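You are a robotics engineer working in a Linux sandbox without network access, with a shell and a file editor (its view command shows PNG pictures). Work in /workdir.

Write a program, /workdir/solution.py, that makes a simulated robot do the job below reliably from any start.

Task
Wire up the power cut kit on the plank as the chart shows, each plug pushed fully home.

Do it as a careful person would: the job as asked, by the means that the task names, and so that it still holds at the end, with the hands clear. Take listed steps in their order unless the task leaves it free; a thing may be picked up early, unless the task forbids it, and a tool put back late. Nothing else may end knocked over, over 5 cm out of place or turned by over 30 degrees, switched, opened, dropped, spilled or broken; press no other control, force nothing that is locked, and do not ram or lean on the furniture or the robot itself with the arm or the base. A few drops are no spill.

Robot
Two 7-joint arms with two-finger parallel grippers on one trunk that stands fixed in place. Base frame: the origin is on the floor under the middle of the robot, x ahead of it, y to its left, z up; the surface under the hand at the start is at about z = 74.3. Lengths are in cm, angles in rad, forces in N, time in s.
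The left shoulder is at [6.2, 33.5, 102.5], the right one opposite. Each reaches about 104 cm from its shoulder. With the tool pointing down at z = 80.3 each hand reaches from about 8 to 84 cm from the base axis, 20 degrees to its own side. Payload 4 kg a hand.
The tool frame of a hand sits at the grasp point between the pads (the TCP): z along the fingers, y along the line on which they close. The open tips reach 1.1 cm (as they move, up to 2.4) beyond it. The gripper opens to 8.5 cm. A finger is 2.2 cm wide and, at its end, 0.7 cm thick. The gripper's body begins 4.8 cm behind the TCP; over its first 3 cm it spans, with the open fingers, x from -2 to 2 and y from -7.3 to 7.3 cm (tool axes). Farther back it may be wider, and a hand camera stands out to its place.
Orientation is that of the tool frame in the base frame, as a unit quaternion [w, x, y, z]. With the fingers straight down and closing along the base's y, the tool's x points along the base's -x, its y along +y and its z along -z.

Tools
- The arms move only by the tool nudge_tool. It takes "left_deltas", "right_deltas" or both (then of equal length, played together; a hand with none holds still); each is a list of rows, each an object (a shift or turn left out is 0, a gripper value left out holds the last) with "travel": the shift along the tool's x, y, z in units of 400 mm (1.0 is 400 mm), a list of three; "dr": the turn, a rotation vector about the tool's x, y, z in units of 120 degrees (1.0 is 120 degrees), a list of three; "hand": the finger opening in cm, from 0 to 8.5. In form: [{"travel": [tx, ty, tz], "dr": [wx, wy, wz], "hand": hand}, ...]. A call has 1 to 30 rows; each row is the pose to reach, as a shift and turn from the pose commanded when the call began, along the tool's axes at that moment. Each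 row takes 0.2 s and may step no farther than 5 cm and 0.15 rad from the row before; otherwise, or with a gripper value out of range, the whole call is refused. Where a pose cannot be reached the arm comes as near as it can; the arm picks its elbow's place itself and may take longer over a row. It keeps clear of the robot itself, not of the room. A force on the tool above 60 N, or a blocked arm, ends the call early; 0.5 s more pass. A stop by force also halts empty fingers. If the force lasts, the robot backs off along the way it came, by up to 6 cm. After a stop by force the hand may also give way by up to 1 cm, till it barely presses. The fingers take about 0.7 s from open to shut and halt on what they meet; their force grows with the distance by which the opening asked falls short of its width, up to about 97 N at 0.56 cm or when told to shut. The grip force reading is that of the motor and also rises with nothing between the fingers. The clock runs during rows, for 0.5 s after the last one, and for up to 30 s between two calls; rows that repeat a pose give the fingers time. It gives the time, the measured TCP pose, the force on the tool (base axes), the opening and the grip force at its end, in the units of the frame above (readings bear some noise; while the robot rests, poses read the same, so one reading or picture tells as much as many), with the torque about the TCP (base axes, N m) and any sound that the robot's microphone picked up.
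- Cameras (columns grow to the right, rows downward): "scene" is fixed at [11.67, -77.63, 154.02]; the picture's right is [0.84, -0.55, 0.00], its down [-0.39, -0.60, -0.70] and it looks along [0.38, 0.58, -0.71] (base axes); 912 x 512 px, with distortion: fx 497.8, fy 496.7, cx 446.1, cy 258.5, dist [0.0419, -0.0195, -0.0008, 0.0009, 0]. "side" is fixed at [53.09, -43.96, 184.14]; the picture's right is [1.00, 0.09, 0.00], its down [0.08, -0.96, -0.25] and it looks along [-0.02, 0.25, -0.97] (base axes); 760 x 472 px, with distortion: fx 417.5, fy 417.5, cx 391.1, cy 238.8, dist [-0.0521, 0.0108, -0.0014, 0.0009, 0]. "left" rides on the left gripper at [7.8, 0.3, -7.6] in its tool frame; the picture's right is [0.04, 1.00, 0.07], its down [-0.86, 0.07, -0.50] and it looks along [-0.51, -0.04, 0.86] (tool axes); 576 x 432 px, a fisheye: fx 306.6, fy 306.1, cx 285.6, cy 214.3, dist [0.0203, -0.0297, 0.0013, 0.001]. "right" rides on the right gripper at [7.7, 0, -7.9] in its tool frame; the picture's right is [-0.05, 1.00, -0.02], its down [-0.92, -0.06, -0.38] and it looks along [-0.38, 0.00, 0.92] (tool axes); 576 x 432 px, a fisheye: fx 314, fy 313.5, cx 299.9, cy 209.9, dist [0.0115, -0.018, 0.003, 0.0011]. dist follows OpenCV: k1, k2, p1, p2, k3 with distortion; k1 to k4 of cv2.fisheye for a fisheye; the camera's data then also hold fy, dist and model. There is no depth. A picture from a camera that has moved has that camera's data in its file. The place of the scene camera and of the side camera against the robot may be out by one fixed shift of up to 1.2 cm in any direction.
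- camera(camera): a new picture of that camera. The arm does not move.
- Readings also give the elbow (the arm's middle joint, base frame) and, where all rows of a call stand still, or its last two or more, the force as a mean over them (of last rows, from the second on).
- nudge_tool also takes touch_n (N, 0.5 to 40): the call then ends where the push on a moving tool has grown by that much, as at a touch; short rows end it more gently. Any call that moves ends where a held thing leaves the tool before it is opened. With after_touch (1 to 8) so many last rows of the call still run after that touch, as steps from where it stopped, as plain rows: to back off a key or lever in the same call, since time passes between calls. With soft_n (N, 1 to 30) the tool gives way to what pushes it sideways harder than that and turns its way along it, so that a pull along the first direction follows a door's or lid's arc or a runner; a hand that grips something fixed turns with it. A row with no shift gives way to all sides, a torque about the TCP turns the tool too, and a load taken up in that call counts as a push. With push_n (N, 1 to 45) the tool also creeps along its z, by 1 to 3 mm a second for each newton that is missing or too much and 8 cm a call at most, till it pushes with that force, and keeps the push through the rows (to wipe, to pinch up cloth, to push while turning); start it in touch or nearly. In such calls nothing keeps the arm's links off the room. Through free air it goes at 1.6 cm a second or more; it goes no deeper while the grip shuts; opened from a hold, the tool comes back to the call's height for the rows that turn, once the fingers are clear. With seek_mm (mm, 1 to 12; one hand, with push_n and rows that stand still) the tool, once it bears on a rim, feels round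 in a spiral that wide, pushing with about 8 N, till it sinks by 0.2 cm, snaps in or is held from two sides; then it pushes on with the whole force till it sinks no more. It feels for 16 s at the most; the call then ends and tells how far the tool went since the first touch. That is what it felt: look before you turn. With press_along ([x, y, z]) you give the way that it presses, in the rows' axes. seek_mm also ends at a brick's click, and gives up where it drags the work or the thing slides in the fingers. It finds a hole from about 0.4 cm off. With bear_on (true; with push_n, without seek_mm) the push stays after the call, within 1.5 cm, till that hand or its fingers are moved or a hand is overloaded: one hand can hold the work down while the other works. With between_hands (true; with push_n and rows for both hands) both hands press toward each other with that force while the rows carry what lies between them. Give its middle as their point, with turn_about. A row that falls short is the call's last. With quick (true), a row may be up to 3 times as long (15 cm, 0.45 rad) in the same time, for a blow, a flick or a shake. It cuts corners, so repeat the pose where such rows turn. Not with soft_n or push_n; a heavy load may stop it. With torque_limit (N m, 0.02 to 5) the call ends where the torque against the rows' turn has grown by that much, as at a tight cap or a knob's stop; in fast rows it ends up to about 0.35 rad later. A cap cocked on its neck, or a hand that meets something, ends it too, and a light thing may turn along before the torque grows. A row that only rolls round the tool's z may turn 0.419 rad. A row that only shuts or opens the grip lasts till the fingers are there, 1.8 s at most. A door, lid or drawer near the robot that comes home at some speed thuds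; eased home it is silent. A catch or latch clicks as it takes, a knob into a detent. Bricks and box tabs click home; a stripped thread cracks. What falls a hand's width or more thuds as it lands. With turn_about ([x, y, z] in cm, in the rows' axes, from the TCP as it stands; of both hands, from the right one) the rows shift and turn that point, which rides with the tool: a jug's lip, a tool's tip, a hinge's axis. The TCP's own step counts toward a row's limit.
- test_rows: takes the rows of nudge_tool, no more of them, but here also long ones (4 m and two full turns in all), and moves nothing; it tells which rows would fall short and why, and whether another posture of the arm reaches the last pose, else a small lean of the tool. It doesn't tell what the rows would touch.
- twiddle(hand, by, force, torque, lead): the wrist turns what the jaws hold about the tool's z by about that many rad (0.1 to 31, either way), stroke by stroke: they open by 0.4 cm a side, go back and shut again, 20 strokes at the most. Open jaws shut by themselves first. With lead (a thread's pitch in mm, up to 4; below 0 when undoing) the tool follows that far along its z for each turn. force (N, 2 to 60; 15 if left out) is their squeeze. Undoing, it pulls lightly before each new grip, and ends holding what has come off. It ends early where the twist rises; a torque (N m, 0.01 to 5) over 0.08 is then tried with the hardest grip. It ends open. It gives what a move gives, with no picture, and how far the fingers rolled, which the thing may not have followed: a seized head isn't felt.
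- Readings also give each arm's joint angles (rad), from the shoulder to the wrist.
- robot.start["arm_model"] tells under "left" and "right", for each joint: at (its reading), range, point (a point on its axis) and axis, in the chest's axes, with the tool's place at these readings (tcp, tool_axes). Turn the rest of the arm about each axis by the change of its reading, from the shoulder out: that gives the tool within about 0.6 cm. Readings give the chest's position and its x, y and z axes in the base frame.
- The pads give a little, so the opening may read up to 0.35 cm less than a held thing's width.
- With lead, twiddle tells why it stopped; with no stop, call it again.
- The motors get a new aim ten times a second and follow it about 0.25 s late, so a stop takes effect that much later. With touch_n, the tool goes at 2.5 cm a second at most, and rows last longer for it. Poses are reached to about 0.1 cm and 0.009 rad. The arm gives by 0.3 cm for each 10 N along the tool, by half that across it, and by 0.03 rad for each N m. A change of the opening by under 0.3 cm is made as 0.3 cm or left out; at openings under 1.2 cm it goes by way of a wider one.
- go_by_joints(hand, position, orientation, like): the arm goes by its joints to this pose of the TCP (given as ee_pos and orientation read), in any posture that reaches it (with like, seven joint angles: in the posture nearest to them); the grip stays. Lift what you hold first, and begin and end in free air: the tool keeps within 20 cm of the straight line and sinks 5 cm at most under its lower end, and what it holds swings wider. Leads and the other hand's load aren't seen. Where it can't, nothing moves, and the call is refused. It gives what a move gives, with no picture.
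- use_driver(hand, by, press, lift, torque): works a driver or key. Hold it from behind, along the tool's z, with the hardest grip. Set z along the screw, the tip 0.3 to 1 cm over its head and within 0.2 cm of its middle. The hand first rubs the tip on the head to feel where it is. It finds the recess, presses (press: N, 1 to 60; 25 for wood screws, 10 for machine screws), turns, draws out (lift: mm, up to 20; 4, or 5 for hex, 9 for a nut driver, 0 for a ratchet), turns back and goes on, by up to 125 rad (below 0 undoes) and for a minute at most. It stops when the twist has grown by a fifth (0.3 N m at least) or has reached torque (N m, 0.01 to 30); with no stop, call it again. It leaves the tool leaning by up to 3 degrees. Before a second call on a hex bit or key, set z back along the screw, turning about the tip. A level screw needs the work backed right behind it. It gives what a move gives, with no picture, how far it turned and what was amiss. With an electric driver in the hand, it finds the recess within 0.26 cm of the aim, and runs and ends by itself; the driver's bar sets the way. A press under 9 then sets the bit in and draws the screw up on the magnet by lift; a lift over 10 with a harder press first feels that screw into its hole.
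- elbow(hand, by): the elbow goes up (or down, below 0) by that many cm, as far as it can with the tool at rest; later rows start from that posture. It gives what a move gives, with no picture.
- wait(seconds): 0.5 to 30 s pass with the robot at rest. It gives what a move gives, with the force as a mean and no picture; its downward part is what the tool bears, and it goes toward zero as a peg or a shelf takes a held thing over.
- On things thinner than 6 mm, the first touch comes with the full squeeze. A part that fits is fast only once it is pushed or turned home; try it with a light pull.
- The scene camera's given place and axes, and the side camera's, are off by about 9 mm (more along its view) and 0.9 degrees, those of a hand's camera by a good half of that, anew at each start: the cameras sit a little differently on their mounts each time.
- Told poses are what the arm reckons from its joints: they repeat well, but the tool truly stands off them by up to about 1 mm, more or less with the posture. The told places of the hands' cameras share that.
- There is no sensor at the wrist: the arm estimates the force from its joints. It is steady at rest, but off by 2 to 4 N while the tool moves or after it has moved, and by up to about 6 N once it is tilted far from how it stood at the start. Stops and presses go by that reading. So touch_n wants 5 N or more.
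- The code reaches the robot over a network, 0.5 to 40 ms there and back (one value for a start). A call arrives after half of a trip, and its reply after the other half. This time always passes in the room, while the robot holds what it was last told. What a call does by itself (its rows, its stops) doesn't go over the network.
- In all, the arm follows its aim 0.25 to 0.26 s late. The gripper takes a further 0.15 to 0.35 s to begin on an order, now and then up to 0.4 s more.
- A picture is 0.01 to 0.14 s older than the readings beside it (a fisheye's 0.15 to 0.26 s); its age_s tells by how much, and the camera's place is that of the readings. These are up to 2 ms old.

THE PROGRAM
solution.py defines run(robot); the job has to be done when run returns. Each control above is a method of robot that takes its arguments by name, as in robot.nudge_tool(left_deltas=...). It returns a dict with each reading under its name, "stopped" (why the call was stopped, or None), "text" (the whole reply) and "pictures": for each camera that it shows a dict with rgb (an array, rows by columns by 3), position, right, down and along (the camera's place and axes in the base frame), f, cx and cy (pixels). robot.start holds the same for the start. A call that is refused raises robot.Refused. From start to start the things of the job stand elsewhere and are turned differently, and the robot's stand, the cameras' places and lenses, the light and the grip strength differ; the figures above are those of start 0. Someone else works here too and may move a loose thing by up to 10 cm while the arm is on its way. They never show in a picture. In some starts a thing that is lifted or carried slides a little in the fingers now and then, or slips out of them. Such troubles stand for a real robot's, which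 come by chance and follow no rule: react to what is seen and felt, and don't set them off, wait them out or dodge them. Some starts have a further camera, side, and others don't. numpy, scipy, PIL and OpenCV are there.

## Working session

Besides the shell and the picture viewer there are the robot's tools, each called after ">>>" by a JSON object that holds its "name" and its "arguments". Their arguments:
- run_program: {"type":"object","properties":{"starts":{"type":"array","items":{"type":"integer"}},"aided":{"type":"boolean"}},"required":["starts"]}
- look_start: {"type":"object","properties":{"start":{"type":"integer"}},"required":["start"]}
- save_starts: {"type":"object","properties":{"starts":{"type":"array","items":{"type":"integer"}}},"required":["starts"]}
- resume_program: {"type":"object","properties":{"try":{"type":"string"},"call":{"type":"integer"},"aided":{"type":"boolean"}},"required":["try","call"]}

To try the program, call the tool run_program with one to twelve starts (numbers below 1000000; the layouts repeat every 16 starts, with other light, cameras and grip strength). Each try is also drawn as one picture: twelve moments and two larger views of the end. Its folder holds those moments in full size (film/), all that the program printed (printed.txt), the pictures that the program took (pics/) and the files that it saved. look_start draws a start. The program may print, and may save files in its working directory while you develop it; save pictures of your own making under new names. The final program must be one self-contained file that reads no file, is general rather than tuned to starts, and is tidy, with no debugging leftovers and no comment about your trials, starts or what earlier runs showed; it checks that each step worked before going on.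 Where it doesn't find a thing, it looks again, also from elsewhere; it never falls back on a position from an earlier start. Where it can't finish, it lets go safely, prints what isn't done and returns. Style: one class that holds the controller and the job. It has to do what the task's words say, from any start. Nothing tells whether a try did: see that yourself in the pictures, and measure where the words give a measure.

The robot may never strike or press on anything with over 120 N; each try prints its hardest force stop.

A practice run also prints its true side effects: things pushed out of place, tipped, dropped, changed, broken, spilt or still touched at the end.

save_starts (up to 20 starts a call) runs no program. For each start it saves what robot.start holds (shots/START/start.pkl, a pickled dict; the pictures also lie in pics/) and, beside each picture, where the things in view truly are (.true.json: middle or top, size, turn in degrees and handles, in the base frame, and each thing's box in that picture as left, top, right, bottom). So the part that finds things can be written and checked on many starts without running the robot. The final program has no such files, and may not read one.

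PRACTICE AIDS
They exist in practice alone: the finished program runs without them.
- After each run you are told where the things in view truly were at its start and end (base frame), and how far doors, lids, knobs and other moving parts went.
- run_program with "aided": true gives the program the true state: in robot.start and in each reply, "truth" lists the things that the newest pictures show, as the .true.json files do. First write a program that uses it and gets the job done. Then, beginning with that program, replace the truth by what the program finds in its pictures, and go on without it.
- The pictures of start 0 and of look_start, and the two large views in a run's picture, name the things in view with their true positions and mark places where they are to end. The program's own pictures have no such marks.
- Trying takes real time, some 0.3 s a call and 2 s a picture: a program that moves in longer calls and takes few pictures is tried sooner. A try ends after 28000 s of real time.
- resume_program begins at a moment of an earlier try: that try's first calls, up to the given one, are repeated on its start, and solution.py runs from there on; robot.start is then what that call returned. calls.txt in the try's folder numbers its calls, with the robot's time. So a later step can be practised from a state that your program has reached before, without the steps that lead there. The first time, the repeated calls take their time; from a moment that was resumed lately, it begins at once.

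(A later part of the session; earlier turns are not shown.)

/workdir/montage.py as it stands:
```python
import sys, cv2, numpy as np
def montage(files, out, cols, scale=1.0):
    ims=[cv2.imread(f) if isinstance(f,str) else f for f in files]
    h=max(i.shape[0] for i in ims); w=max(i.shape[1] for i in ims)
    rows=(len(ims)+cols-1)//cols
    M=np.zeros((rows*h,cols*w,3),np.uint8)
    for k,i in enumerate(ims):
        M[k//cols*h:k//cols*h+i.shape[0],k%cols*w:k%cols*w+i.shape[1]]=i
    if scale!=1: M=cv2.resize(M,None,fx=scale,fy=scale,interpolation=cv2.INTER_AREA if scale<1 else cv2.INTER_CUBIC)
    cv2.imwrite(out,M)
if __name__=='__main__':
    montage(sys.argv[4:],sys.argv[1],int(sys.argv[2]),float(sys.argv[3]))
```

```bash
cd /workdir && cat src/70_work.py src/devrun.py
```

```text
    # ------------------------------------------------------------------ handling

    def close_views(self, plug, name):
        """Pictures of a plug from above and from both sides, as far as the kit leaves room."""
        target, heading, views = self.to_kit(plug[:3]), plug[3] - self.kit_heading, []
        hands = self.nearest_hands(self.socket[name])
        hands.sort(key=lambda hand: self.posture(hand, self.plug_grasp(hand, plug, 2)) is None)
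        for hand, (aside, height) in product(hands, ((10, 19), (0, 20), (-10, 19), (8, 30), (-8, 30))):
            if len(views) < 3:
                views += self.look_from(hand, target + self.turn(heading) @ [0, aside, height], target, heading, 0)
        return views

    def take(self, hand, grasp):
        """Lowers the hand from above the grasp and shuts it. Tells how far above the grasp it was held up."""
        if self.move(hand, self.shifted(grasp, 1.5 * UP), step=1.5, touch_n=8):
            self.move(hand, grasp, step=0.3, touch_n=7)
        self.grip(hand, 0)
        return self.measured(hand)[2] - grasp[2]

    def let_go(self, hand):
        self.grip(hand, min(max(self.opening(hand), 0.6) + 1.0, WIDE_OPEN))
        self.settle(hand)
        away = -4 * self.tool_axes(self.aim[hand])[:, 2] + UP
        self.move(hand, self.aim[hand] + np.r_[away, 0, 0, 0], step=1.5)

    def carry(self, hand, goal):
        """Carries what the hand holds to the goal, minding the pull of its cable."""
        return self.move(hand, *self.carry_way(self.aim[hand], goal), step=2.5, touch_n=14) and self.opening(hand) > EMPTY

    def lay_down(self, hand):
        """Lowers what the hand holds onto the table just there, clear of the kit, and lets go."""
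        if self.opening(hand) > EMPTY:
            out = self.to_kit(self.aim[hand][:3])[0]
            above = self.shifted(self.aim[hand], [np.clip(out, -24, -11) - out, 0, 0])
            self.move(hand, above, self.off_table(self.at_height(above, 0), 3, 0.6), step=1.5, touch_n=12)
        self.let_go(hand)

    def put_at(self, hand, lead, goal):
        """Lays the held lead down at the goal. A flat plug that is held on edge is tipped onto its face."""
        if lead in FLAT_LEADS and abs(self.opening(hand) - 2 * FLAT_BODY[2]) < 0.2:
            tipped = [self.off_table(np.r_[goal[:4], 0, roll], 2, 1.0) for roll in (45 * DEG, -45 * DEG)]
            goal = next((pose for pose in tipped if self.reachable(hand, pose, 3)), goal)
        if self.opening(hand) > EMPTY and not self.carry(hand, goal) and self.aim[hand][2] > goal[2] + 1.5:
            self.lay_down(hand)
        else:
            self.let_go(hand)

    def put_aside(self, hand, name):
        """Lays a plug that is held for plugging in on a free spot."""
        spot = self.free_spot(name, self.at_height(self.aim[hand], 0), 1.3)
        self.put_at(hand, LEAD_OF[name], self.off_table(np.r_[spot[:4], LEAN, 0], 3, 0.5))

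    def shift(self, views, plug, name, whole):
        """Moves an awkward plug to where it can be taken well."""
        plan = self.plan_shift(views, plug, name, whole)
        if plan is None:
            self.setbacks[LEAD_OF[name]].append(plug)
            return
        hand, grasp, opening, goal = plan
        if self.travel(hand, self.shifted(grasp, HOVER * UP), opening):
            self.settle(hand)
            self.take(hand, grasp)
            self.put_at(hand, LEAD_OF[name], goal)

    # ---------------------------------------------------------------- plugging in

    def heard(self, sound):
        return any(sound in text for text in self.sounds)

    def tip_place(self, hand, name, tip):
        """Where the held plug's tip is from the socket's mouth, along the kit's axes."""
        pose = self.measured(hand)
        return (pose[:3] + self.tool_axes(pose) @ tip - self.socket[name]) @ self.turn(self.kit_heading)

    def press(self, hand, rows, push, uphill, **options):
        """Presses toward the sockets, a little uphill because the arm sags under the push."""
        way = self.turn(self.kit_heading) @ [1, 0, uphill] @ self.tool_axes(self.aim[hand])
        self.call("nudge_tool", **{hand + "_deltas": rows}, push_n=push, press_along=way.tolist(), **options)
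        self.aim[hand] = self.measured(hand)

    def rock(self, hand, tip, push, angle):
        """Presses the plug in while rocking it about its tip, so that it does not wedge."""
        to_tool = self.tool_axes(self.aim[hand]).T @ self.turn(self.kit_heading)
        rows = [{"dr": (to_tool @ [0, -np.sin(phase), 0.5 * np.sin(phase / 2)] * angle / (120 * DEG)).tolist()}
                for phase in np.arange(1, 17) * np.pi / 4]
        self.press(hand, rows, push, 0.35, turn_about=tip.tolist())

    def relax(self, hand, free):
        """Gives way until the force on the hand is as it was in free air."""
        for _ in range(3):
            along, aside, up = force = (self.force(hand) - free) @ self.turn(self.kit_heading)
            if np.linalg.norm(force) < 4:
                break
            self.move(hand, self.shifted(self.aim[hand], [0.05 * along, 0.07 * aside, 0.06 * up + 0.018 * along]))
            self.aim[hand] = self.measured(hand)

    def withdraw(self, hand, name, tip, free):
        """Draws the held plug straight out of the socket's mouth."""
        for _ in range(10):
            if self.tip_place(hand, name, tip)[0] < -0.6:
                break
            _, aside, up = (self.force(hand) - free) @ self.turn(self.kit_heading)
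            self.move(hand, self.shifted(self.aim[hand], [-0.5, 0.05 * aside, 0.04 * up - 0.1]), step=0.25)
        self.settle(hand)

    def insert(self, hand, name, tip):
        """Pushes the plug, held before its socket, home. Tells whether it snapped in."""
        mouth = 0.05 if LEAD_OF[name] in FLAT_LEADS else 0.2
        for rise, seek in ((0, False), (0, True), (0.5, True), (-0.5, True)):
            self.settle(hand)
            free = self.force(hand)
            self.sounds = [sound for sound in self.sounds if "snap" not in sound]
            self.move(hand, *(self.at_socket(name, tip, (depth, 0, rise)) for depth in (-0.7, -0.2)), step=0.4, touch_n=8)
            if seek:
                self.press(hand, [{}] * 3, 10, 0.2, seek_mm=8)
                self.relax(hand, free)
            for push, angle in ((18, 3 * DEG), (27, 5 * DEG), (36, 7 * DEG)):
                square = self.at_socket(name, tip, self.tip_place(hand, name, tip))
                if np.abs(square - self.aim[hand])[3:].max() > DEG:
                    self.move(hand, square)
                self.rock(hand, tip, push, angle)
                self.relax(hand, free)
                if self.heard("snap"):
                    return True
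                if self.tip_place(hand, name, tip)[0] < mouth or self.opening(hand) < 0.9:
                    break
            else:
                break
            if self.opening(hand) < 0.9:
                break
            self.withdraw(hand, name, tip, free)
        self.withdraw(hand, name, tip, free)
        return False

    def plug_in(self, views, plug, name, hand, opening):
        """Takes the plug and plugs it in. Tells whether that worked; the hand ends empty either way."""
        lead = LEAD_OF[name]
        if not self.travel(hand, self.shifted(self.plug_grasp(hand, plug, opening), HOVER * UP), opening):
            return False
        above = self.look(hand)
        if self.occupied([above], plug[None, None, :3], [lead]).max() < 0.3:
            return False
        plug = self.measure_plug(views + [above], lead, plug)
        if plug is None:
            return False
        held_up = self.take(hand, self.plug_grasp(hand, plug, opening))
        if held_up > 0.3 or abs(self.opening(hand) - 2 * self.body(lead)[1]) > 0.2:
            self.put_aside(hand, name)
            return False
        tip = self.tip_in_hand(self.measured(hand), plug)
        if not self.carry(hand, self.at_socket(name, tip)):
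            self.lay_down(hand)
            return False
        if not self.insert(hand, name, tip):
            self.put_aside(hand, name)
            return False
        self.let_go(hand)
        self.seat_gap(self.look(hand), name)
        return True

    def seat_gap(self, view, name):
        """The gap between the socket and its plug's body in a view from above, or None if no plug is there."""
        lead = LEAD_OF[name]
        home = self.shifted(np.r_[self.socket[name], self.kit_heading, 0, 0], [-self.body(lead)[0], 0, 0])
        plug, share = self.fit_plug([view], lead, self.shifted(home, [-0.2, 0, 0]))
        return (home - plug)[:3] @ self.turn(self.kit_heading)[:, 0] if share > 0.2 else None

    # ------------------------------------------------------------------- the job

    def work_on(self, match, end, name):
        """Plugs the loose end in, or else moves it to where that can be done."""
        lead, plan = LEAD_OF[name], None
        views = self.close_views(end, name) if self.sight_socket(name) else []
        plug = self.measure_plug(views, lead, end) if views and match > 0.6 else None
        if plug is not None and np.abs(plug[4:]).max() < 35 * DEG and not self.tried(lead, plug, 0.5):
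            plan = self.plan_plugging(views, plug, name)
        if plan is None:
            self.shift(views, end if plug is None else plug, name, plug is not None)
        elif self.plug_in(views, plug, name, *plan):
            self.plugged.add(name)
        else:
            self.setbacks[lead].append(plug)

    def inspect(self):
        for name in SOCKETS:
            x, y, z = self.to_kit(self.socket[name])
            for view in self.look_from(self.nearest_hands(self.socket[name])[0], (-2, y, 23), (-2, y, z), 0):
                self.seat_gap(view, name)

    def wire_up(self):
        for _ in range(ROUNDS):
            if len(self.plugged) == len(SOCKETS):
                self.inspect()
                return
            self.survey()
            end = self.next_end()
            if end is not None:
                self.work_on(*end)

    def run(self):
        if self.locate_kit():
            self.wire_up()
        for hand in HANDS:
            self.park(hand)
        for name in SOCKETS:
            if name not in self.plugged:
                print(f"Not done: the {LEAD_OF[name]} lead is not plugged into {name}.")

import pickle, time
np.set_printoptions(precision=2,suppress=True,linewidth=200)
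class Dev(KitWirer):
    def __init__(k,robot):
        k.LOG=open('log.txt','w'); k.D={'start':{a:b for a,b in robot.start.items()},'ev':[]}; k.S=[]; k.T=[]; k.name=None
        super().__init__(robot)
    def log(k,*a): print(*a,file=k.LOG,flush=True)
    def kp(k,p): return np.r_[k.to_kit(p[:3]),(p[3]-k.kit_heading)/DEG,p[4:]/DEG] if k.kit_origin is not None else p
    def call(k,c,**kw):
        r=super().call(c,**kw); h=kw.get('hand') or ('left' if 'left_deltas' in kw else 'right')
        if c!='wait':
            k.log('  ',c[:5],h[0],k.kp(k.measured(h)),k.force(h),k.opening(h),k.now['clock'],kw.get('push_n',''),(k.now['stopped'] or '')[:90],k.now.get('heard') or '')
            if k.now['stopped'] and not kw.get('push_n') and not kw.get('touch_n'): k.S.append('[STOP %s]'%k.now['stopped'][28:60])
        if k.now.get('heard') and 'snap' not in str(k.now['heard']): k.S.append('[%s]'%k.now['heard'])
        return r
    def look(k,c):
        if c in HANDS: k.settle(c)
        r=k.robot.camera(camera=c); v=k.view_of(c,r['pictures'][c]); v['truth']=k.T=[t for t in r.get('truth',[]) if t['name'].endswith('plug')]
        v['jpg']=cv2.imencode('.png',v['rgb'])[1]; return v
    def ev(k,kind,views,*a): k.D['ev'].append((kind,[{x:y for x,y in v.items() if x not in('rgb','leads')} for v in views],*a))
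    def near(k,p,lead):
        T=[t for t in k.T if t['name'].startswith(lead)]
        if not T: return None
        t=min(T,key=lambda t:np.linalg.norm(np.array(t['centre'])-p[:3])); return np.r_[t['centre'],(t['yaw']+90)*DEG,(t['tilt']-90)*DEG,0]
    def survey(k):
        super().survey(); k.ev('survey',k.views,set(k.plugged))
    def work_on(k,m,e,n):
        k.name=n; k.log('=====',len([1 for x in k.D['ev'] if x[0]=='survey'])-1,n,round(m,2),k.kp(e)); k.S.append(' '+n.replace(' ','')[:5]+':'); super().work_on(m,e,n)
    def measure_plug(k,V,lead,g):
        p=super().measure_plug(V,lead,g); t=k.near(g,lead); k.ev('close',V,lead,g,p)
        k.log('FIT',len(V),None if p is None else k.kp(p),'true',None if t is None else k.kp(t))
        if p is None: k.S.append('nofit,')
        return p
    def plan_shift(k,V,p,n,w):
        r=super().plan_shift(V,p,n,w); k.ev('shift',V,n,p,w,r); k.log('SHIFT',r and (r[0],k.kp(r[1]),r[2],k.kp(r[3]))); k.S.append('shift(%s),'%k.why(V,p,n,w) if r else 'noplan,'); return r
    def why(k,V,p,n,whole):
        w=2*k.body(LEAD_OF[n])[1]; g=k.plug_grasp('left',p,w)
        return '-' if not whole else 'edge' if p[5] else 'tilt' if abs(p[4])>35*DEG else 'kit' if k.clearance(g,w+1)<.3 else 'crowd' if k.crowding(V,g,w+.5,w)>=CROWDED else 'reach' if not k.plan_plugging(V,p,n) else 'tried'
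    def take(k,h,g):
        r=super().take(h,g); k.log('TAKE',round(r,2),k.opening(h))
        if r>.2 or k.opening(h)<.1: k.S.append('take%.1f/%.1f,'%(r,k.opening(h)))
        return r
    def carry(k,h,g):
        r=super().carry(h,g)
        if not r: k.S.append('carryX(%s),'%(k.now['stopped'] or '')[28:50])
        return r
    def rock(k,h,tip,push,a):
        super().rock(h,tip,push,a); k.log('ROCK',push,k.tip_place(h,k.name,tip)); k.S.append('%d,'%push)
    def insert(k,h,n,tip):
        if 'truth' in k.robot.start:
            v=k.look(h); t=k.near(k.aim[h],LEAD_OF[n]); k.ev('held',[v],n,tip)
            if t is not None: k.log('HELD',n,'tip err',(t[:3]+TIP_LENGTH*k.turn(k.kit_heading,t[4])[:,0]-k.socket[n])@k.turn(k.kit_heading)-k.tip_place(h,n,tip),k.kp(t)[3:5])
        r=super().insert(h,n,tip); k.S.append('ok' if r else 'FAIL,'); return r
    def seat_gap(k,v,n):
        g=super().seat_gap(v,n); t=k.near(k.socket[n],LEAD_OF[n]); k.ev('seat',[v],n,g)
        k.log('SEAT',n,g and round(g,2),None if t is None else (t[:3]-k.socket[n])@k.turn(k.kit_heading)); return g
ROUNDS=26
def run(robot):
    t0=time.time(); k=Dev(robot)
    try: k.run()
    finally:
        k.D['state']={a:getattr(k,a,None) for a in ('kit_heading','table','kit_origin','mount_error','socket','sightings')}
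        pickle.dump(k.D,open('data.pkl','wb')); print(''.join(k.S),round(time.time()-t0))
```

```bash
cd /workdir && cat src/30_cam.py src/40_kit.py src/45_sock.py src/50_leads.py
```

```text
    # ------------------------------------------------------------------- cameras

    def view_of(self, camera, picture):
        view = dict(picture, camera=camera, told_place=np.array(picture["position"], float))
        view["told_axes"] = Rotation.from_matrix(
            np.column_stack([picture[key] for key in ("right", "down", "along")])).as_matrix()
        if camera in HANDS:
            view.update(hand_pose=self.measured(camera), opening=self.opening(camera))
        return self.corrected(view, self.mount_error.get(camera, np.zeros(6)))

    @staticmethod
    def corrected(view, error):
        """The view with its camera shifted and turned by the error of its mount."""
        return dict(view, place=view["told_place"] + view["told_axes"] @ error[:3],
                    axes=view["told_axes"] @ cv2.Rodrigues(np.array(error[3:]))[0])

    def look(self, camera):
        if camera in HANDS:
            self.settle(camera)
        return self.view_of(camera, self.robot.camera(camera=camera)["pictures"][camera])

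    @staticmethod
    def project(view, points):
        x, y, z = np.moveaxis((np.asarray(points, float) - view["place"]) @ view["axes"], -1, 0)
        k = np.r_[view.get("dist", ()), np.zeros(5)]
        radius = np.hypot(x, y) + 1e-9
        angle = np.arctan2(radius, z)
        if view.get("model") == "fisheye":
            s = angle * angle
            gain = angle * (1 + s * (k[0] + s * (k[1] + s * (k[2] + s * k[3])))) / radius
            u, v = x * gain, y * gain
        else:
            x, y = x / np.maximum(z, 1e-3), y / np.maximum(z, 1e-3)
            s = x * x + y * y
            gain = 1 + s * (k[0] + s * (k[1] + s * k[4]))
            u = x * gain + 2 * k[2] * x * y + k[3] * (s + 2 * x * x)
            v = y * gain + 2 * k[3] * x * y + k[2] * (s + 2 * y * y)
        pixels = np.stack([u * view["f"] + view["cx"], v * view.get("fy", view["f"]) + view["cy"]], -1)
        return np.where(angle[..., None] < 1.2, pixels, -1000.0)

    def sample(self, view, image, points, outside=0.0):
        """The image's values where the view sees the points (rows x columns x 3)."""
        pixels = self.project(view, points).astype(np.float32)
        return cv2.remap(image, pixels, None, cv2.INTER_LINEAR, borderValue=(outside,) * 4)

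    # ------------------------------------------------------------------- the kit

    def kit_colours(self, view):
        """Where the view shows the colours of the kit's devices."""
        rgb = cv2.GaussianBlur(view["rgb"], (0, 0), 1).astype(np.float32)
        table = self.grid(np.linspace(42, 58, 15), np.linspace(-35, 35, 40), [self.table])
        table = self.sample(view, rgb, table[None])[0]
        table = table[table.min(1) > 0]
        white = np.median(table if len(table) > 20 else rgb.reshape(-1, 3), 0) + 1
        hue, saturation, value = cv2.split(cv2.cvtColor(rgb / white, cv2.COLOR_RGB2HSV))

        def tinted(middle, width, least):
            return (np.abs((hue - middle + 180) % 360 - 180) < width) & (saturation > least)

        masks = {"green": tinted(135, 40, 0.3), "blue": tinted(220, 35, 0.3),
                 "warm": tinted(12, 45, 0.4) & (value > 0.6), "grey": (saturation < 0.2) & (value > 0.55)}
        return {name: cv2.GaussianBlur(mask.astype(np.float32), (0, 0), 2) for name, mask in masks.items()}

    def find_kit(self, views):
        """Places the kit roughly, by the colours of its devices. Tells whether they match."""
        def box(right, left, depth, height):
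            return np.r_[self.grid([0], np.linspace(right, left, 3), [2.5, height - 0.5]),
                         self.grid([depth], [right, left], [height])]

        parts = [("green", box(-33, -27.8, 1, 8), 1), ("blue", box(-43.5, -38.3, 1, 8), 1),
                 ("warm", box(-11.3, 11.3, 9, 11), 1), ("warm", box(17, 25.6, 4, 11.5), 0.5),
                 ("grey", box(-22.7, -16.4, 1, 7.7), 0.5), ("grey", box(34.4, 40.3, 1, 7.5), 0.5),
                 ("grey", self.grid([-2.5], np.linspace(-45, 45, 12), [0]), 1),
                 ("blue", np.r_[self.grid([3.5], [32, 37.5, 43], [11]), self.grid([8], [32, 37.5, 43], [15])], 0.5)]
        colours = [self.kit_colours(view) for view in views]

        def match(poses):
            cos, sin, total = np.cos(poses[:, 2:]), np.sin(poses[:, 2:]), 0
            for name, points, weight in parts:
                x, y, z = 0.975 * points.T
                placed = np.stack(np.broadcast_arrays(poses[:, :1] + cos * x - sin * y,
                                                      poses[:, 1:2] + sin * x + cos * y, self.table + z), -1)
                for view, masks in zip(views, colours):
                    total = total + weight * self.sample(view, masks[name], placed).mean(1)
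            return total / len(views) / sum(part[2] for part in parts)

        poses = self.grid(np.arange(54, 86, 2), np.arange(-40, 41, 2), np.arange(-27, 28, 3) * DEG)
        best = poses[match(poses).argmax()]
        poses = best + self.grid(np.linspace(-3, 3, 13), np.linspace(-4, 4, 17), np.linspace(-4, 4, 17) * DEG)
        scores = match(poses)
        if scores.max() < 0.4:
            return False
        x, y, self.kit_heading = poses[scores.argmax()]
        self.kit_origin = np.array([x, y, self.table])
        return True

    def socket_marks(self, view, middle, reach):
        """The socket-like marks within reach (along, up) of a place on the devices' fronts.

        Each is (flat or not, match, place on the fronts' plane in the kit frame)."""
        cell = 0.07

        def lattice(width, height):
            return np.meshgrid(*(cell * np.arange(-int(half / cell), int(half / cell) + 1) for half in (width, height)))

        along, up = lattice(reach[0] + 1.3, reach[1] + 0.9)
        points = np.stack([0 * up, along, up], -1) + middle
        value = self.sample(view, view["rgb"].astype(np.float32), self.to_base(points)).max(2)
        value = cv2.GaussianBlur(value, (0, 0), 0.8)
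        marks = []
        for flat in (False, True):
            along, up = lattice(1.25 if flat else 0.95, 0.85)
            shape = (np.abs(along) < 0.68) & (np.abs(up) < 0.27) if flat else np.hypot(along, up) < 0.32
            shape = cv2.GaussianBlur(shape.astype(np.float32), (0, 0), 1.4)
            match = cv2.matchTemplate(value, 1 - shape, cv2.TM_CCOEFF_NORMED)
            peaks = (match > 0.75) & (match == cv2.dilate(match, np.ones((9, 9))))
            for row, column in np.argwhere(peaks[1:-1, 1:-1]) + 1:
                patch = value[row:row + shape.shape[0], column:column + shape.shape[1]]
                if patch[shape > 0.8].mean() > 0.8 * np.median(patch) - 5:
                    continue
                place = points[row + shape.shape[0] // 2, column + shape.shape[1] // 2].copy()
                for axis, (a, b, c) in ((1, match[row, column - 1:column + 2]), (2, match[row - 1:row + 2, column])):
                    place[axis] += cell * (c - a) / (4 * b - 2 * a - 2 * c + 1e-9)
                marks.append((flat, match[row, column], place))
        return [mark for mark in marks
                if not any(other[1] > mark[1] and np.linalg.norm(other[2] - mark[2]) < 0.8 for other in marks)]

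    def view_sockets(self, hand, place, along, heading):
        """Adds a view of the sockets to those of the kit."""
        for view in self.look_from(hand, place, (-2, along, 4), heading):
            view["marks"] = [(flat, self.project(view, self.to_base(mark)))
                             for flat, match, mark in self.socket_marks(view, [0, along, SOCKET_HEIGHT], (22, 6)) if match > 0.88]
            self.kit_views.append(view)

    def fit_sockets(self):
        """Fits the kit's place and size and the hand cameras' mounts to the sockets in its views."""
        along = np.array(list(SOCKETS.values()))
        on_battery = np.array([name.isupper() for name in SOCKETS])
        flats = np.array([LEAD_OF[name] in FLAT_LEADS for name in SOCKETS])
        marks = [(index, *mark) for index, view in enumerate(self.kit_views) for mark in view["marks"]]
        if len(marks) < 15:
            return False
        seen_in, seen_flat, pixels = map(np.array, zip(*marks))

        def sockets(state):
            places = np.c_[0 * along, along * np.where(on_battery, state[4], 1), 0 * along] + state[17:].reshape(-1, 3)
            return state[:3] + places @ self.turn(state[3]).T

        def mounts(state):
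            return dict(zip(HANDS, state[5:17].reshape(2, 6)))

        def misses(state):
            places, errors = sockets(state), mounts(state)
            shown = np.array([self.project(self.corrected(view, errors[view["camera"]]), places) for view in self.kit_views])
            return shown[seen_in] - pixels[:, None]

        def gaps(state):
            return np.linalg.norm(misses(state), axis=2) + 1e3 * (seen_flat[:, None] != flats)

        start = np.r_[self.kit_origin + SOCKET_HEIGHT * UP, self.kit_heading, 0.99, np.zeros(12 + 3 * len(along))]
        trials = start + np.pad(self.grid(np.arange(-3, 4), np.arange(-6, 7), [-1, 0, 1]), ((0, 0), (0, len(start) - 3)))
        state = min(trials, key=lambda trial: np.minimum(gaps(trial).min(1), 30).sum())
        slack = np.r_[9, 9, 9, 1, 0.1, ([0.5] * 3 + [0.02] * 3) * 2, np.where(on_battery[:, None], 0.03, [0.08, 0.25, 0.05]).ravel()]
        for limit in (30, 12, 5, 2.5):
            nearest, kept = gaps(state).argmin(1), np.flatnonzero(gaps(state).min(1) < limit)
            state = least_squares(lambda s: np.r_[misses(s)[kept, nearest[kept]].ravel(), 0.5 * (s - start) / slack],
                                  state, loss="soft_l1", f_scale=limit / 4, x_scale=slack, max_nfev=15).x
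        if len(kept) < 0.7 * len(marks) or len(set(nearest[kept])) < 7:
            return False
        self.table, self.kit_heading = state[2] - SOCKET_HEIGHT * state[4], state[3]
        self.kit_origin = np.r_[state[:2], self.table]
        self.mount_error = mounts(state)
        self.socket = dict(zip(SOCKETS, sockets(state)))
        self.sightings = dict(zip(SOCKETS, np.bincount(nearest[kept], minlength=len(SOCKETS))))
        return True

    def measure_kit(self):
        """Views the sockets with both hands' cameras, turned many ways, and fits the kit to them."""
        for hand, side in zip(HANDS, (1, -1)):
            for distance, along, heading in ((16, 30, 120), (16, 8, 80), (9, 2, 0), (9, 17, 0), (9, 33, 0),
                                             (16, 31, -70), (16, 12, -130)):
                self.view_sockets(hand, (-distance, side * along, 22), side * along, side * heading * DEG)
        return self.fit_sockets()

    def sight_socket(self, name):
        """Looks for a socket that has hardly been seen yet. Tells whether it has been seen."""
        along = self.to_kit(self.socket[name])[1]
        for aside in (-6, 6, 0):
            if self.sightings[name] < 3:
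                self.view_sockets(self.nearest_hands(self.socket[name])[0], (-12, along + aside, 20), along, 0)
                self.fit_sockets()
        return self.sightings[name] > 0

    def locate_kit(self):
        views = [self.view_of(camera, picture) for camera, picture in self.robot.start["pictures"].items()]
        for hand in HANDS:
            if not self.straighten(hand, self.rest_pose(hand)):
                self.park(hand)
        for inward in (10, 22, 30):
            if self.find_kit(views) and self.measure_kit():
                return True
            for hand in HANDS:
                pose = self.rest_pose(hand)
                self.move(hand, *self.over_the_top(hand, pose + [6, -inward * np.sign(pose[1]), 4, 0, 20 * DEG, 0]))
            views = [self.look(view["camera"]) for view in views]
        return self.find_kit(views) and self.measure_kit()

    # ------------------------------------------------------------- seeing the leads

    def hand_mask(self, view):
        """Where the hand's own fingers, or the lens's rim, hide the room."""
        rows, columns = np.indices(view["rgb"].shape[:2])
        mask = (np.hypot(columns - view["cx"], rows - view["cy"]) > 0.93 * view["f"]).astype(np.uint8)
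        pose, half = view["hand_pose"], view["opening"] / 2
        tip = self.finger_reach(view["opening"])
        for side in (-1, 1):
            for x, inner, outer, back, front in ((1.2, half - 0.05, half + 0.9, 4, -0.1), (1.6, half, half + 2.6, 6, 1.6),
                                                 (2.1, 0, half + 3.6, 8, 3.6)):
                box = self.grid([-x, x], side * np.linspace(inner, outer, 4), [tip - back, tip - front])
                pixels = self.project(view, pose[:3] + box @ self.tool_axes(pose).T)
                cv2.fillConvexPoly(mask, cv2.convexHull(pixels[pixels[:, 0] > -999].round().astype(np.int32)), 1)
        return mask > 0

    @staticmethod
    def finger_reach(opening):
        """How far the fingertips reach beyond the TCP."""
        return FINGER_REACH - 1.3 * (opening / WIDE_OPEN) ** 2.8

    def table_mask(self, view):
        """Where the view shows the table in front of the plank."""
        mask = np.zeros(view["rgb"].shape[:2], np.uint8)
        tile = self.grid([0, 1], [0, 1], [0]) * [(PLANK_FRONT - TABLE_FRONT) / 7, 5, 0]
        corners = self.grid(TABLE_FRONT + tile[-1, 0] * np.arange(7), np.arange(-TABLE_SIDE, TABLE_SIDE, 5), [0])
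        for pixels in self.project(view, self.to_base(corners[:, None] + tile)):
            if pixels.min() > -999:
                cv2.fillConvexPoly(mask, cv2.convexHull(pixels.round().astype(np.int32)), 1)
        return mask > 0

    def against_table(self, view):
        """The picture's colours as multiples of the bare table's colour nearby."""
        rgb = cv2.GaussianBlur(view["rgb"].astype(np.float32), (0, 0), 0.6) + 1
        table = self.table_mask(view) & ~self.hand_mask(view)
        white = np.median(rgb[table] if table.any() else rgb.reshape(-1, 3), 0)
        ratio = rgb / white
        for least in (0.55, 0.85):
            bare = (table & (ratio.min(2) > least) & (ratio.min(2) > 0.85 * ratio.max(2))).astype(np.float32)
            ratio = rgb * (cv2.blur(bare, (71, 71))[..., None] + 0.01) / (cv2.blur(rgb * bare[..., None], (71, 71)) + 0.01 * white)
        return ratio

    def lead_colours(self, view):
        """How much each pixel looks like each lead, from 0 to about 1, and under "clear" where that can be told."""
        if "leads" not in view:
            hue, saturation, value = cv2.split(cv2.cvtColor(self.against_table(view), cv2.COLOR_RGB2HSV))
            leads = {lead: np.clip((saturation * value - 0.06) / strength, 0, 1) * (np.abs(self.wrap((hue - tint) * DEG)) < width * DEG)
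                     for lead, (tint, width, strength) in LEAD_TINTS.items()}
            leads["black"] = np.clip(np.log(0.8 / value) / 0.7, 0, 1.5) * np.clip((0.4 - saturation) / 0.12, 0, 1)
            leads["clear"] = (self.table_mask(view) & ~self.hand_mask(view)).astype(np.float32)
            view["leads"] = leads
        return view["leads"]

    def map_leads(self, views, height=0.6):
        """Top views of the table, one for each lead, with rows along the kit's x and columns along its y."""
        x, y = np.meshgrid(np.arange(TABLE_FRONT - 3, 2, CELL), np.arange(-TABLE_SIDE, TABLE_SIDE, CELL), indexing="ij")
        points = self.to_base(np.stack([x, y, 0 * x + height], -1))
        sums, total = dict.fromkeys(CHART, 0), 1e-4
        for view in views:
            colours = self.lead_colours(view)
            seen = self.sample(view, np.dstack([colours[name] for name in (*CHART, "clear")]), points)
            weight = seen[..., -1] * (30 / np.linalg.norm(points - view["place"], axis=2)) ** 6
            total = total + weight
            for index, lead in enumerate(CHART):
                sums[lead] = sums[lead] + weight * np.minimum(seen[..., index], 1)
        return {lead: (sums[lead] / total).astype(np.float32) for lead in CHART}

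    def on_map(self, chart, points):
        """The top view's values under the points (rows x columns x 3)."""
        cells = (self.to_kit(points)[..., 1::-1] - [-TABLE_SIDE, TABLE_FRONT - 3]) / CELL
        return cv2.remap(chart, cells.astype(np.float32), None, cv2.INTER_LINEAR)

    def best_matches(self, chart, zones, least, apart):
        """Where a pattern of weighted zones fits the top view: (match, x, y, heading), the best first."""
        x, y = np.meshgrid(*[CELL * np.arange(-25, 26)] * 2, indexing="ij")
        headings, matches = np.arange(-180, 180, 7.5) * DEG, []
        for heading in headings:
            ahead, aside = x * np.cos(heading) + y * np.sin(heading), np.abs(y * np.cos(heading) - x * np.sin(heading))
            pattern = 0
            for back, front, inner, outer, weight in zones:
                inside = np.minimum(np.minimum(ahead - back, front - ahead), np.minimum(aside - inner, outer - aside))
                zone = np.clip(inside / CELL + 0.5, 0, 1)
                pattern = pattern + weight * zone / zone.sum()
            matches.append(cv2.filter2D(chart, -1, pattern.astype(np.float32), borderType=cv2.BORDER_CONSTANT))
        match, heading, found = np.max(matches, 0), headings[np.argmax(matches, 0)], []
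        while match.max() > least and len(found) < 30:
            row, column = np.unravel_index(match.argmax(), match.shape)
            place = self.to_base([TABLE_FRONT - 3 + row * CELL, -TABLE_SIDE + column * CELL, 0])
            found.append((float(match.max()), *place[:2], heading[row, column] + self.kit_heading))
            cv2.circle(match, (int(column), int(row)), int(apart / CELL), 0, -1)
        return found

    def find_plugs(self, chart, lead):
        """The poses of this lead's ends on its top view, each with its match: about 1 for a plug, less for a bare cable."""
        length, width, height = self.body(lead)
        beyond = 2.5 if lead == "black" else length + 0.35
        zones = [(0.1 - length, length - 0.1, -1, width - 0.05, 0.6), (0.1 - length, length - 0.1, 0.3, width - 0.05, 0.5),
                 (-3.0, -1.5, -1, 0.2, 0.3), (-2.6, -1.6, 0.5, width + 0.3, -0.25),
                 (-length, length, width + 0.3, width + 0.6, -0.3), (beyond, beyond + 1, -1, 0.4, -0.45)]
        plugs = []
        for match, x, y, heading in self.best_matches(chart, zones, 0.3, 1.0):
            pose = np.array([x, y, self.table + height, heading, 0, 0])
            if not any((np.abs((pose - other)[:3] @ self.turn(other[3])) < [2.6, 1.6 * width, 1]).all() for _, other in plugs):
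                plugs.append((match, pose))
        return plugs

    def trace(self, chart, plug):
        """Poses along the cable behind a plug on its top view, 1 cm apart, each heading toward the plug."""
        poses, bends = [np.r_[plug[:3] - 2 * self.turn(plug[3])[:, 0], plug[3], 0, 0]], np.linspace(-0.8, 0.8, 21)
        while len(poses) < 40:
            headings = poses[-1][3] + bends
            ways = np.c_[np.cos(headings), np.sin(headings), 0 * bends]
            colour = self.on_map(chart, poses[-1][:3] - np.linspace(0.5, 2, 9)[:, None, None] * ways).mean(0)
            best = np.argmax(colour * (1 - 0.6 * bends ** 2))
            if colour[best] < 0.15:
                break
            poses.append(np.r_[poses[-1][:3] - ways[best], headings[best], 0, 0])
        return [self.at_height(pose, CABLE / 2) for pose in poses]

    def occupied(self, views, points, leads):
        """How surely one of the leads is at each point (rows x columns x 3): all views must show it there."""
        seen = [np.full(points.shape[:2], np.nan)]
        for view in views:
            colours = self.lead_colours(view)
            shown = np.where(colours["clear"] > 0, np.max([colours[lead] for lead in leads], 0), np.float32("nan"))
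            seen.append(self.sample(view, shown, points, np.nan))
        return np.nan_to_num(np.fmin.reduce(seen))

    @staticmethod
    def body(lead):
        """Half the length, width and height of the body of this lead's plugs."""
        return np.array(FLAT_BODY if lead in FLAT_LEADS else ROUND_BODY)

    def body_edges(self, view, lead, pose, reach):
        """Points on the outline of the plug's body, their outward ways in the view, and the edges seen there."""
        half, axes = self.body(lead), self.turn(*pose[3:])
        corners = (self.grid(*[[-1, 1]] * 3)[:, None] * (half - 0.11 * (1 - np.eye(3)))).reshape(-1, 3)
        pixels = self.project(view, pose[:3] + corners @ axes.T)
        ring = cv2.convexHull(pixels.astype(np.float32), returnPoints=False).ravel()
        ring = np.r_[ring, ring[0]]
        sides = np.diff(pixels[ring], axis=0)
        run = np.r_[0, np.cumsum(np.linalg.norm(sides, axis=1) + 1e-6)]
        stops = (np.arange(OUTLINE) + 0.5) / OUTLINE * run[-1]
        points = np.column_stack([np.interp(stops, run, corners[ring, axis]) for axis in range(3)])
        outward = (sides[:, ::-1] * [1, -1] / np.diff(run)[:, None])[np.searchsorted(run, stops) - 1]

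        sight = (view["place"] - pose[:3]) @ axes
        depth = np.linspace(-1.5, 1.5, 13)
        ahead, aside, up = np.moveaxis(points[:, None] + depth[:, None] * sight / np.linalg.norm(sight), -1, 0)
        boot = (ahead < 0.2 - half[0]) & (np.hypot(aside, up) < 0.45)
        tip = (ahead > half[0] - 0.2) & (np.abs(aside) < half[1] - 0.2) & (np.abs(up) < 0.33) & (depth > 0)

        steps = np.arange(-reach - 1, reach + 1.1, 0.25)
        lines = self.project(view, pose[:3] + points @ axes.T)[:, None] + steps[:, None] * outward[:, None]
        colour, clear = (cv2.remap(self.lead_colours(view)[name], lines.astype(np.float32), None, cv2.INTER_CUBIC)
                         for name in (lead, "clear"))
        drop = (colour[:, :-8] - colour[:, 8:]) * (colour[:, :-8] > 0.5)
        best = (drop * (1 - 0.3 * (steps[4:-4] / reach) ** 2)).argmax(1)
        each = np.arange(OUTLINE)
        wanted = ~(boot | tip).any(1) & (clear[:, 0] > 0.5)
        found = wanted & (drop[each, best] > 0.2) & (best > 0) & (best < drop.shape[1] - 1)
        return points[found], outward[found], lines[each, best + 4][found], wanted.sum()

    def fit_plug(self, views, lead, pose, level=False):
        """The plug's pose that fits its outline in the views, and the share of the outline that was seen.

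        With level, the plug keeps the height, pitch and roll of the pose."""
        start = state = np.r_[pose, 1.0, 0.4]  # then the plug's size, and how far edges bleed outward in pixels
        slack = np.array([1, 1, 0.5, 0.5, 0.2, 0.3, 0.02, 0.2]) * np.where([0, 0, level, 0, level, level, 0, 0], 0.01, 1)
        corners = self.grid(*[[-1, 1]] * 3) * self.body(lead)

        def misses(trial):
            axes = self.turn(*trial[3:6]) * trial[6]
            return trial[7] + np.concatenate([((self.project(view, trial[:3] + points @ axes.T) - edges) * outward).sum(1)
                                              for view, (points, outward, edges, _) in zip(views, outlines)])

        def residuals(trial):
            sunk = self.table - trial[2] - corners @ self.turn(*trial[3:6])[2]
            return np.r_[misses(trial), (trial - start) / slack, np.tile(np.maximum(8 * sunk, 0), 8)]

        for reach in (8, 6, 4, 3, 3):
            outlines = [self.body_edges(view, lead, state[:6], reach) for view in views]
            state = least_squares(residuals, state, loss="cauchy", f_scale=reach / 3, x_scale=slack, max_nfev=6).x
        return state[:6], np.exp(-misses(state) ** 2 / 2).sum() / max(sum(outline[3] for outline in outlines), OUTLINE / 2)

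    def measure_plug(self, views, lead, guess):
        """The plug's pose as the views show it near the guess, or None."""
        length, width, height = self.body(lead)
        lying = np.r_[guess[:2], self.table + height, guess[3], 0, 0]
        ahead = np.r_[self.turn(guess[3])[:, 0], 0, 0, 0]
        fits = [self.fit_plug(views, lead, lying + shift * ahead, level=True) for shift in (-0.4, 0.4)]
        lying = max(fits, key=lambda fit: fit[1])[0]
        tilted, share = self.fit_plug(views, lead, lying)
        resting = self.table + height * np.cos(tilted[4]) + length * abs(np.sin(tilted[4]))
        if abs(tilted[4]) > 3.5 * DEG or tilted[2] > resting + 0.3:
            fits.append((np.r_[tilted[:2], tilted[2] if tilted[2] > resting + 0.2 else resting, tilted[3:5], 0], share - 0.02))
        if lead in FLAT_LEADS:
            on_edge, share = self.fit_plug(views, lead, lying + [0, 0, width - height, 0, 0, 90 * DEG])
            x, y, _ = self.turn(*on_edge[3:])[:, 0]
            fits.append((np.r_[on_edge[:3], np.arctan2(y, x), 0, 90 * DEG], share - 0.08))
        plug, share = max(fits, key=lambda fit: fit[1])
        return plug if share > 0.45 else None
```

```bash
cd /workdir && cat dev.py sec.sh sv.py ed.py; ls; ls runs 2>/dev/null | tail -20
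```

```text
import pickle, glob, numpy as np, cv2, types, os
from montage import montage
np.set_printoptions(precision=2,suppress=True,linewidth=200)
src=''.join(open(f).read() for f in sorted(glob.glob('src/[0-9]*.py')))
open('/tmp/sol_dev.py','w').write(src)
exec(compile(src,'/tmp/sol_dev.py','exec'))
def datas():
    return {int(d.split('start')[1].split('/')[0]):d for d in sorted(glob.glob('runs/00[78]_start*/data.pkl'))}
def load(s):
    D=pickle.load(open(datas()[s],'rb'))
    k=KitWirer(types.SimpleNamespace(start=D['robot']))
    k.kit_origin,k.kit_heading=D['kit']
    return k,D
def bgr(v): return np.ascontiguousarray(v['rgb'][...,::-1])
SLACK=.1
ALL=(0,17,2,19,4,21,6,23,8,25,10,27,12,29,14,31)
def loadfit(s):
    k,D=load(s); f='/tmp/fit%d.pkl'%s
    if not os.path.exists(f):
        k.fit_sockets(D['cal']); k.table=np.median([t['foot_top_z'][0] for t in D['truth'] if t['name'].endswith('plug')]); k.kit_origin[2]=k.table
        pickle.dump({a:getattr(k,a) for a in ('scale','kit_heading','table','kit_origin','mount_error','socket') if hasattr(k,a)},open(f,'wb'))
    k.__dict__.update(pickle.load(open(f,'rb')))
    c=lambda v:k.corrected(v,k.mount_error[v['camera']])
    D['survey']=[c(v) for v in D['survey']]; D['cal']=[c(v) for v in D['cal']]; D['close']=[(t,[c(v) for v in vs]) for t,vs in D['close']]
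    return k,D
def loadrun(d):
    D=pickle.load(open('runs/%s/data.pkl'%d,'rb')); k=KitWirer(types.SimpleNamespace(start=D['start'])); k.__dict__.update(D['state'])
    for e in D['ev']:
        for v in e[1]:
            if 'rgb' not in v: v['rgb']=cv2.imdecode(v['jpg'],1)
    return k,D['ev']
def runs(*n): return [os.path.basename(os.path.dirname(f)) for a in n for f in sorted(glob.glob('runs/%03d_*/data.pkl'%a))]
def near(v,p,lead):
    T=[t for t in v['truth'] if t['name'].startswith(lead)]
    if not T: return None
    t=min(T,key=lambda t:np.linalg.norm(np.array(t['centre'])-p[:3])); return np.r_[t['centre'],(t['yaw']+90)*DEG,(t['tilt']-90)*DEG,0]
def kp(k,p): return np.r_[k.to_kit(p[:3]),(p[3]-k.kit_heading)/DEG,p[4:]/DEG]
def ortho(k,V,c=.14,U=(62,-62)):
    x=np.arange(6,-36,-c); u=np.arange(U[0],U[1],-c)
    P=k.to_base(np.stack(np.broadcast_arrays(x[:,None],u[None],.5),-1)); best=np.zeros(P.shape[:2]); out=np.zeros(P.shape,np.uint8)
    for v in V:
        im=k.sample(v,bgr(v),P); d=1/np.linalg.norm(P-v['place'],axis=2)*k.sample(v,(~k.hand_mask(v)).astype(np.float32),P)
        out[d>best]=im[d>best]; best=np.maximum(best,d)
    return out
def crop(k,v,p,r=50,z=2):
    c=k.project(v,p[:3]); im=cv2.resize(cv2.getRectSubPix(bgr(v),(2*r,2*r),tuple(map(float,c))),None,fx=z,fy=z,interpolation=cv2.INTER_CUBIC)
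    return im,lambda P:((k.project(v,P)-c+r)*z).astype(int)
#!/bin/bash
# sec.sh run round [grep]
awk -v n=$2 '/^=====/{p=($2==n)} p' runs/$1/log.txt | sed -E 's/ +/ /g; s/stopped in row [0-9]+ \([a-z]+ hand\): //; s/nudge //' | cut -c1-150 | grep -E "${3:-.}"
from dev import *
import sys
ims=[]
for a in sys.argv[1:]:
    d,ns,*u=a.split(':'); ns=list(map(int,ns.split(','))); k,ev=loadrun(d); n=-1; U=(float(u[0])+30,float(u[0])-30) if u else (60,-60); c=.16
    px=lambda p:(int((U[0]-k.to_kit(p[:3])[1])/c),int((6-k.to_kit(p[:3])[0])/c))
    for e in ev:
        if e[0]=='survey':
            n+=1
            if n in ns: im=ortho(k,e[1],c,U); im=(255*(im/255.)**.75).astype(np.uint8); cv2.putText(im,'%s/%d'%(d[9:],n),(2,255),0,.5,(0,255,255),1); ims.append(im)
        if e[0]=='shift' and n in ns and e[5]: cv2.arrowedLine(im,px(e[5][1]),px(e[5][3]),(255,255,255),1)
        if e[0]=='close' and n in ns: cv2.circle(im,px(e[3]),16,(255,255,255),1)
montage(ims,'v/a.png',4 if u else 2)
def sub(f,a,b,n=1):
    f='/workdir/src/'+f; s=open(f).read(); assert a in s,(f,a); open(f,'w').write(s.replace(a,b) if n==0 else s.replace(a,b,n))
def redo(f,name,new):
    "replace a method"
    import re
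    f='/workdir/src/'+f; s=open(f).read(); m=re.search(r'(    @staticmethod\n)?    def %s\(.*?\n(?=\n    (def|@|#)|\n*\Z|\n\ndef )'%name,s,re.S); assert m,name
    open(f,'w').write(s[:m.start()]+new+s[m.end()+(0 if new else 1):])
cam.py
dev.py
e1.py
e2.py
e3.py
ed.py
lib0.py
montage.py
pics
runs
sec.sh
shots
solution.py
src
src_v0
start0
sv.py
t1.py
t10.py
t11.py
t12.py
t13.py
t14.py
t15.py
t16.py
t17.py
t2.py
t3.py
t4.py
t5.py
t6.py
t7.py
t8.py
t9.py
v
011_start4
012_start0
012_start12
012_start25
012_start4
012_start6
013_start0
013_start14
013_start2
013_start27
013_start29
013_start6
014_start0
014_start14
014_start19
014_start27
014_start29
014_start31
014_start6
014_start8
```

View /workdir/start0/pics/000_scene.png

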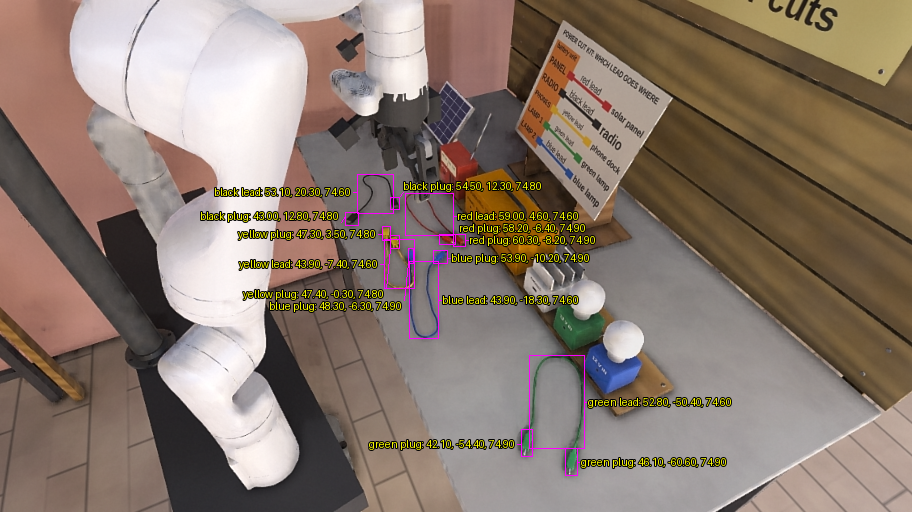

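```bash
cd /workdir && ./sec.sh 014_start14 9 | tail -62
```

```text
===== 9 solar panel 1.03 [ -12.75 8.3 0.6 -142.5 0. 0. ]
 r [-33.54 -53.92 34.04 -2.09 -0. 0.34] [ 1.4 2.2 -0.2] 8.53 794.9 
 l [-15.17 3.01 12.58 0.42 -4.36 22.72] [ 3.9 0.5 -1.5] 8.53 798.4 
 l [ -8.08 12.37 10.95 -142.6 11.88 0.16] [ 1.2 -0.1 0.3] 8.53 804.3 
 l [-15.36 3.42 22.19 -0.05 2.94 12.02] [ 2.5 -1.1 0.1] 8.53 810.0 
FIT 3 [ -12.85 8.43 1.18 -131.97 -32.7 0. ] true [-12.92 8.48 1.38 241.26 -25. 0. ]
 l [ -12.92 8.46 7.7 -132.05 -2.62 0.08] [ 2.7 0. -2.2] 2.2 815.8 
FIT 4 [ -12.86 8.42 1.37 -163.46 -31.05 0. ] true [-12.92 8.48 1.38 241.26 -25. 0. ]
 l [ -12.8 8.5 5.32 -163.55 -0.88 -0.44] [ 1.3 0.5 -0.6] 2.2 818.9 
 l [ -12.8 8.44 3.76 -163.44 -0.88 -0.44] [4.4 0.8 0.7] 2.2 820.4 
 l [ -12.68 8.36 4.03 -163.44 -1.15 0.07] [ 4.4 -0.6 4. ] 1.33 821.5 
TAKE 0.19 1.33
 l [-7.58 37.49 9.06 0.21 32.99 0.14] [ 3.2 -1.3 -0.2] 1.33 837.8 
 l [-5.12 37.53 6.79 0.21 33.14 0.14] [ 2.1 -1.4 0. ] 1.33 840.1 
HELD solar panel tip err [0.01 0.15 0.21] [-40.74 15. ]
 l [-4.06 37.51 6.82 0.21 33.14 0.14] [ 0.6 -1.6 -0.8] 1.33 843.9 
 l [-3.6 37.73 6.66 0.19 30.85 -0.3 ] [-14.8 -0.4 -2.7] 1.27 847.5 18 
ROCK 18 [ 0.17 0.21 -0.3 ]
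 l [-3.63 37.72 6.65 -0.03 32.04 -0.25] [-7.1 2. -2.2] 1.27 848.3 
 l [-3.66 37.81 6.66 -0.25 32.77 -0.2 ] [ 0.5 -1. -0.6] 1.27 849.0 
 l [-4.07 37.9 6.52 -0.22 32.88 -0.09] [ 3. -1.2 0.5] 1.27 850.2 
 l [-4.55 37.91 6.51 -0.22 32.88 -0.09] [ 1.9 -0.2 -0.7] 1.27 851.3 
 l [-4.04 37.49 6.83 0.39 33.25 0.32] [ 2.6 -0.4 1.2] 1.27 855.0 
 l [-3.47 38.1 6.84 0.33 32.41 -0.25] [-4.4 0.3 -1.6] 1.24 872.3 10 
 l [-3.49 38.08 6.88 0.25 32.88 -0.11] [ 1.7 1. -2.3] 1.24 873.0 
 l [-3.23 38.16 6.79 -0.12 31.1 -0.57] [-18.6 -1.8 -3.8] 1.24 876.8 18 
ROCK 18 [ 0.54 0.62 -0.15]
 l [-3.26 38.12 6.83 -0.14 32.52 -0.23] [-3.2 1. 1.5] 1.24 877.5 
 l [-3.26 38.14 6.95 -0.11 32.77 -0.12] [-0.3 -0.9 -2.1] 1.24 878.2 
 l [-2.13 38.22 7.07 0.22 30.26 -0.65] [-25.3 -1.2 -4. ] 1.24 881.9 27 
ROCK 27 [1.61 0.7 0.07]
 l [-2.19 38.22 7.01 0.16 31.93 -0.43] [-5.8 -1.2 -3.6] 1.24 882.6 
 l [-2.21 38.22 6.99 0.22 32.63 -0.22] [-0.3 0. -1.6] 1.24 883.3 
 l [-2.1 38.23 7.29 0.22 29.05 -1.57] [-35.8 3.8 2.7] 1.24 887.0 36 
ROCK 36 [1.6 0.67 0.22]
 l [-2.17 38.21 7.19 -0.18 31.2 -0.79] [-16.5 -6.4 -1.1] 1.24 887.7 
 l [-2.21 38.2 7.15 -0.03 32.52 -0.26] [-0.6 -2.1 -1.2] 1.24 888.4 
 l [-2.48 38.14 7.09 0.11 32.77 -0.19] [ 1. -0.7 -2.1] 1.24 890.2 
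 l [-3. 38.12 6.92 0. 32.77 -0.16] [ 3. -0.4 -0.5] 1.24 891.3 
 l [-3.49 38.16 6.83 0.11 32.77 -0.19] [ 4. -0.5 -1.1] 1.24 892.4 
 l [-3.98 38.09 6.68 0. 32.77 -0.16] [2.2 0.2 0. ] 1.24 893.5 
 l [-4.49 38.05 6.62 0.11 32.77 -0.19] [ 2.8 -0.3 -1.1] 1.24 894.6 
 l [-10.86 34.08 4.68 0.18 30.74 0.07] [ 3.7 -0.7 2.5] 1.24 904.1 the force on the tool changed by as much as was asked; the 
 l [-10.86 34.1 4.54 0.1 30.74 0.21] [ 3.9 -1.3 2.4] 1.24 905.5 the force on the tool changed by as much as was asked; the c 
 l [-11.06 34.01 4.44 0.26 30.49 -0.07] [ 3.4 -0.7 -0.9] 2.23 906.6 
 l [-13.18 33.97 8.88 0.26 30.49 -0.07] [ 3.5 -1.6 -0.3] 2.23 909.1 
 l [-13.14 33.97 11. 0.26 30.49 -0.07] [ 1.2 -1.3 -0.6] 2.23 909.8 
 l [-18.7 11.65 26.84 -0.13 8.72 0.11] [ 2.4 -0.1 1.9] 8.53 912.0 
 l [-18.6 35.74 26.84 -0.14 8.72 -0.12] [ 2.1 -0.1 0. ] 8.53 915.2 
 l [-30.83 41.01 34.03 -1.63 0.23 -0.23] [ 2.9 0.1 -1.3] 8.53 918.1 
 r [-18.53 -12.03 27.83 -0.46 8.61 0.25] [ 0.2 1.1 -0.5] 8.53 920.8 
 r [-18.81 -35.95 27.44 -0.23 8.95 0.23] [0. 3.5 0.8] 8.53 924.5 
```

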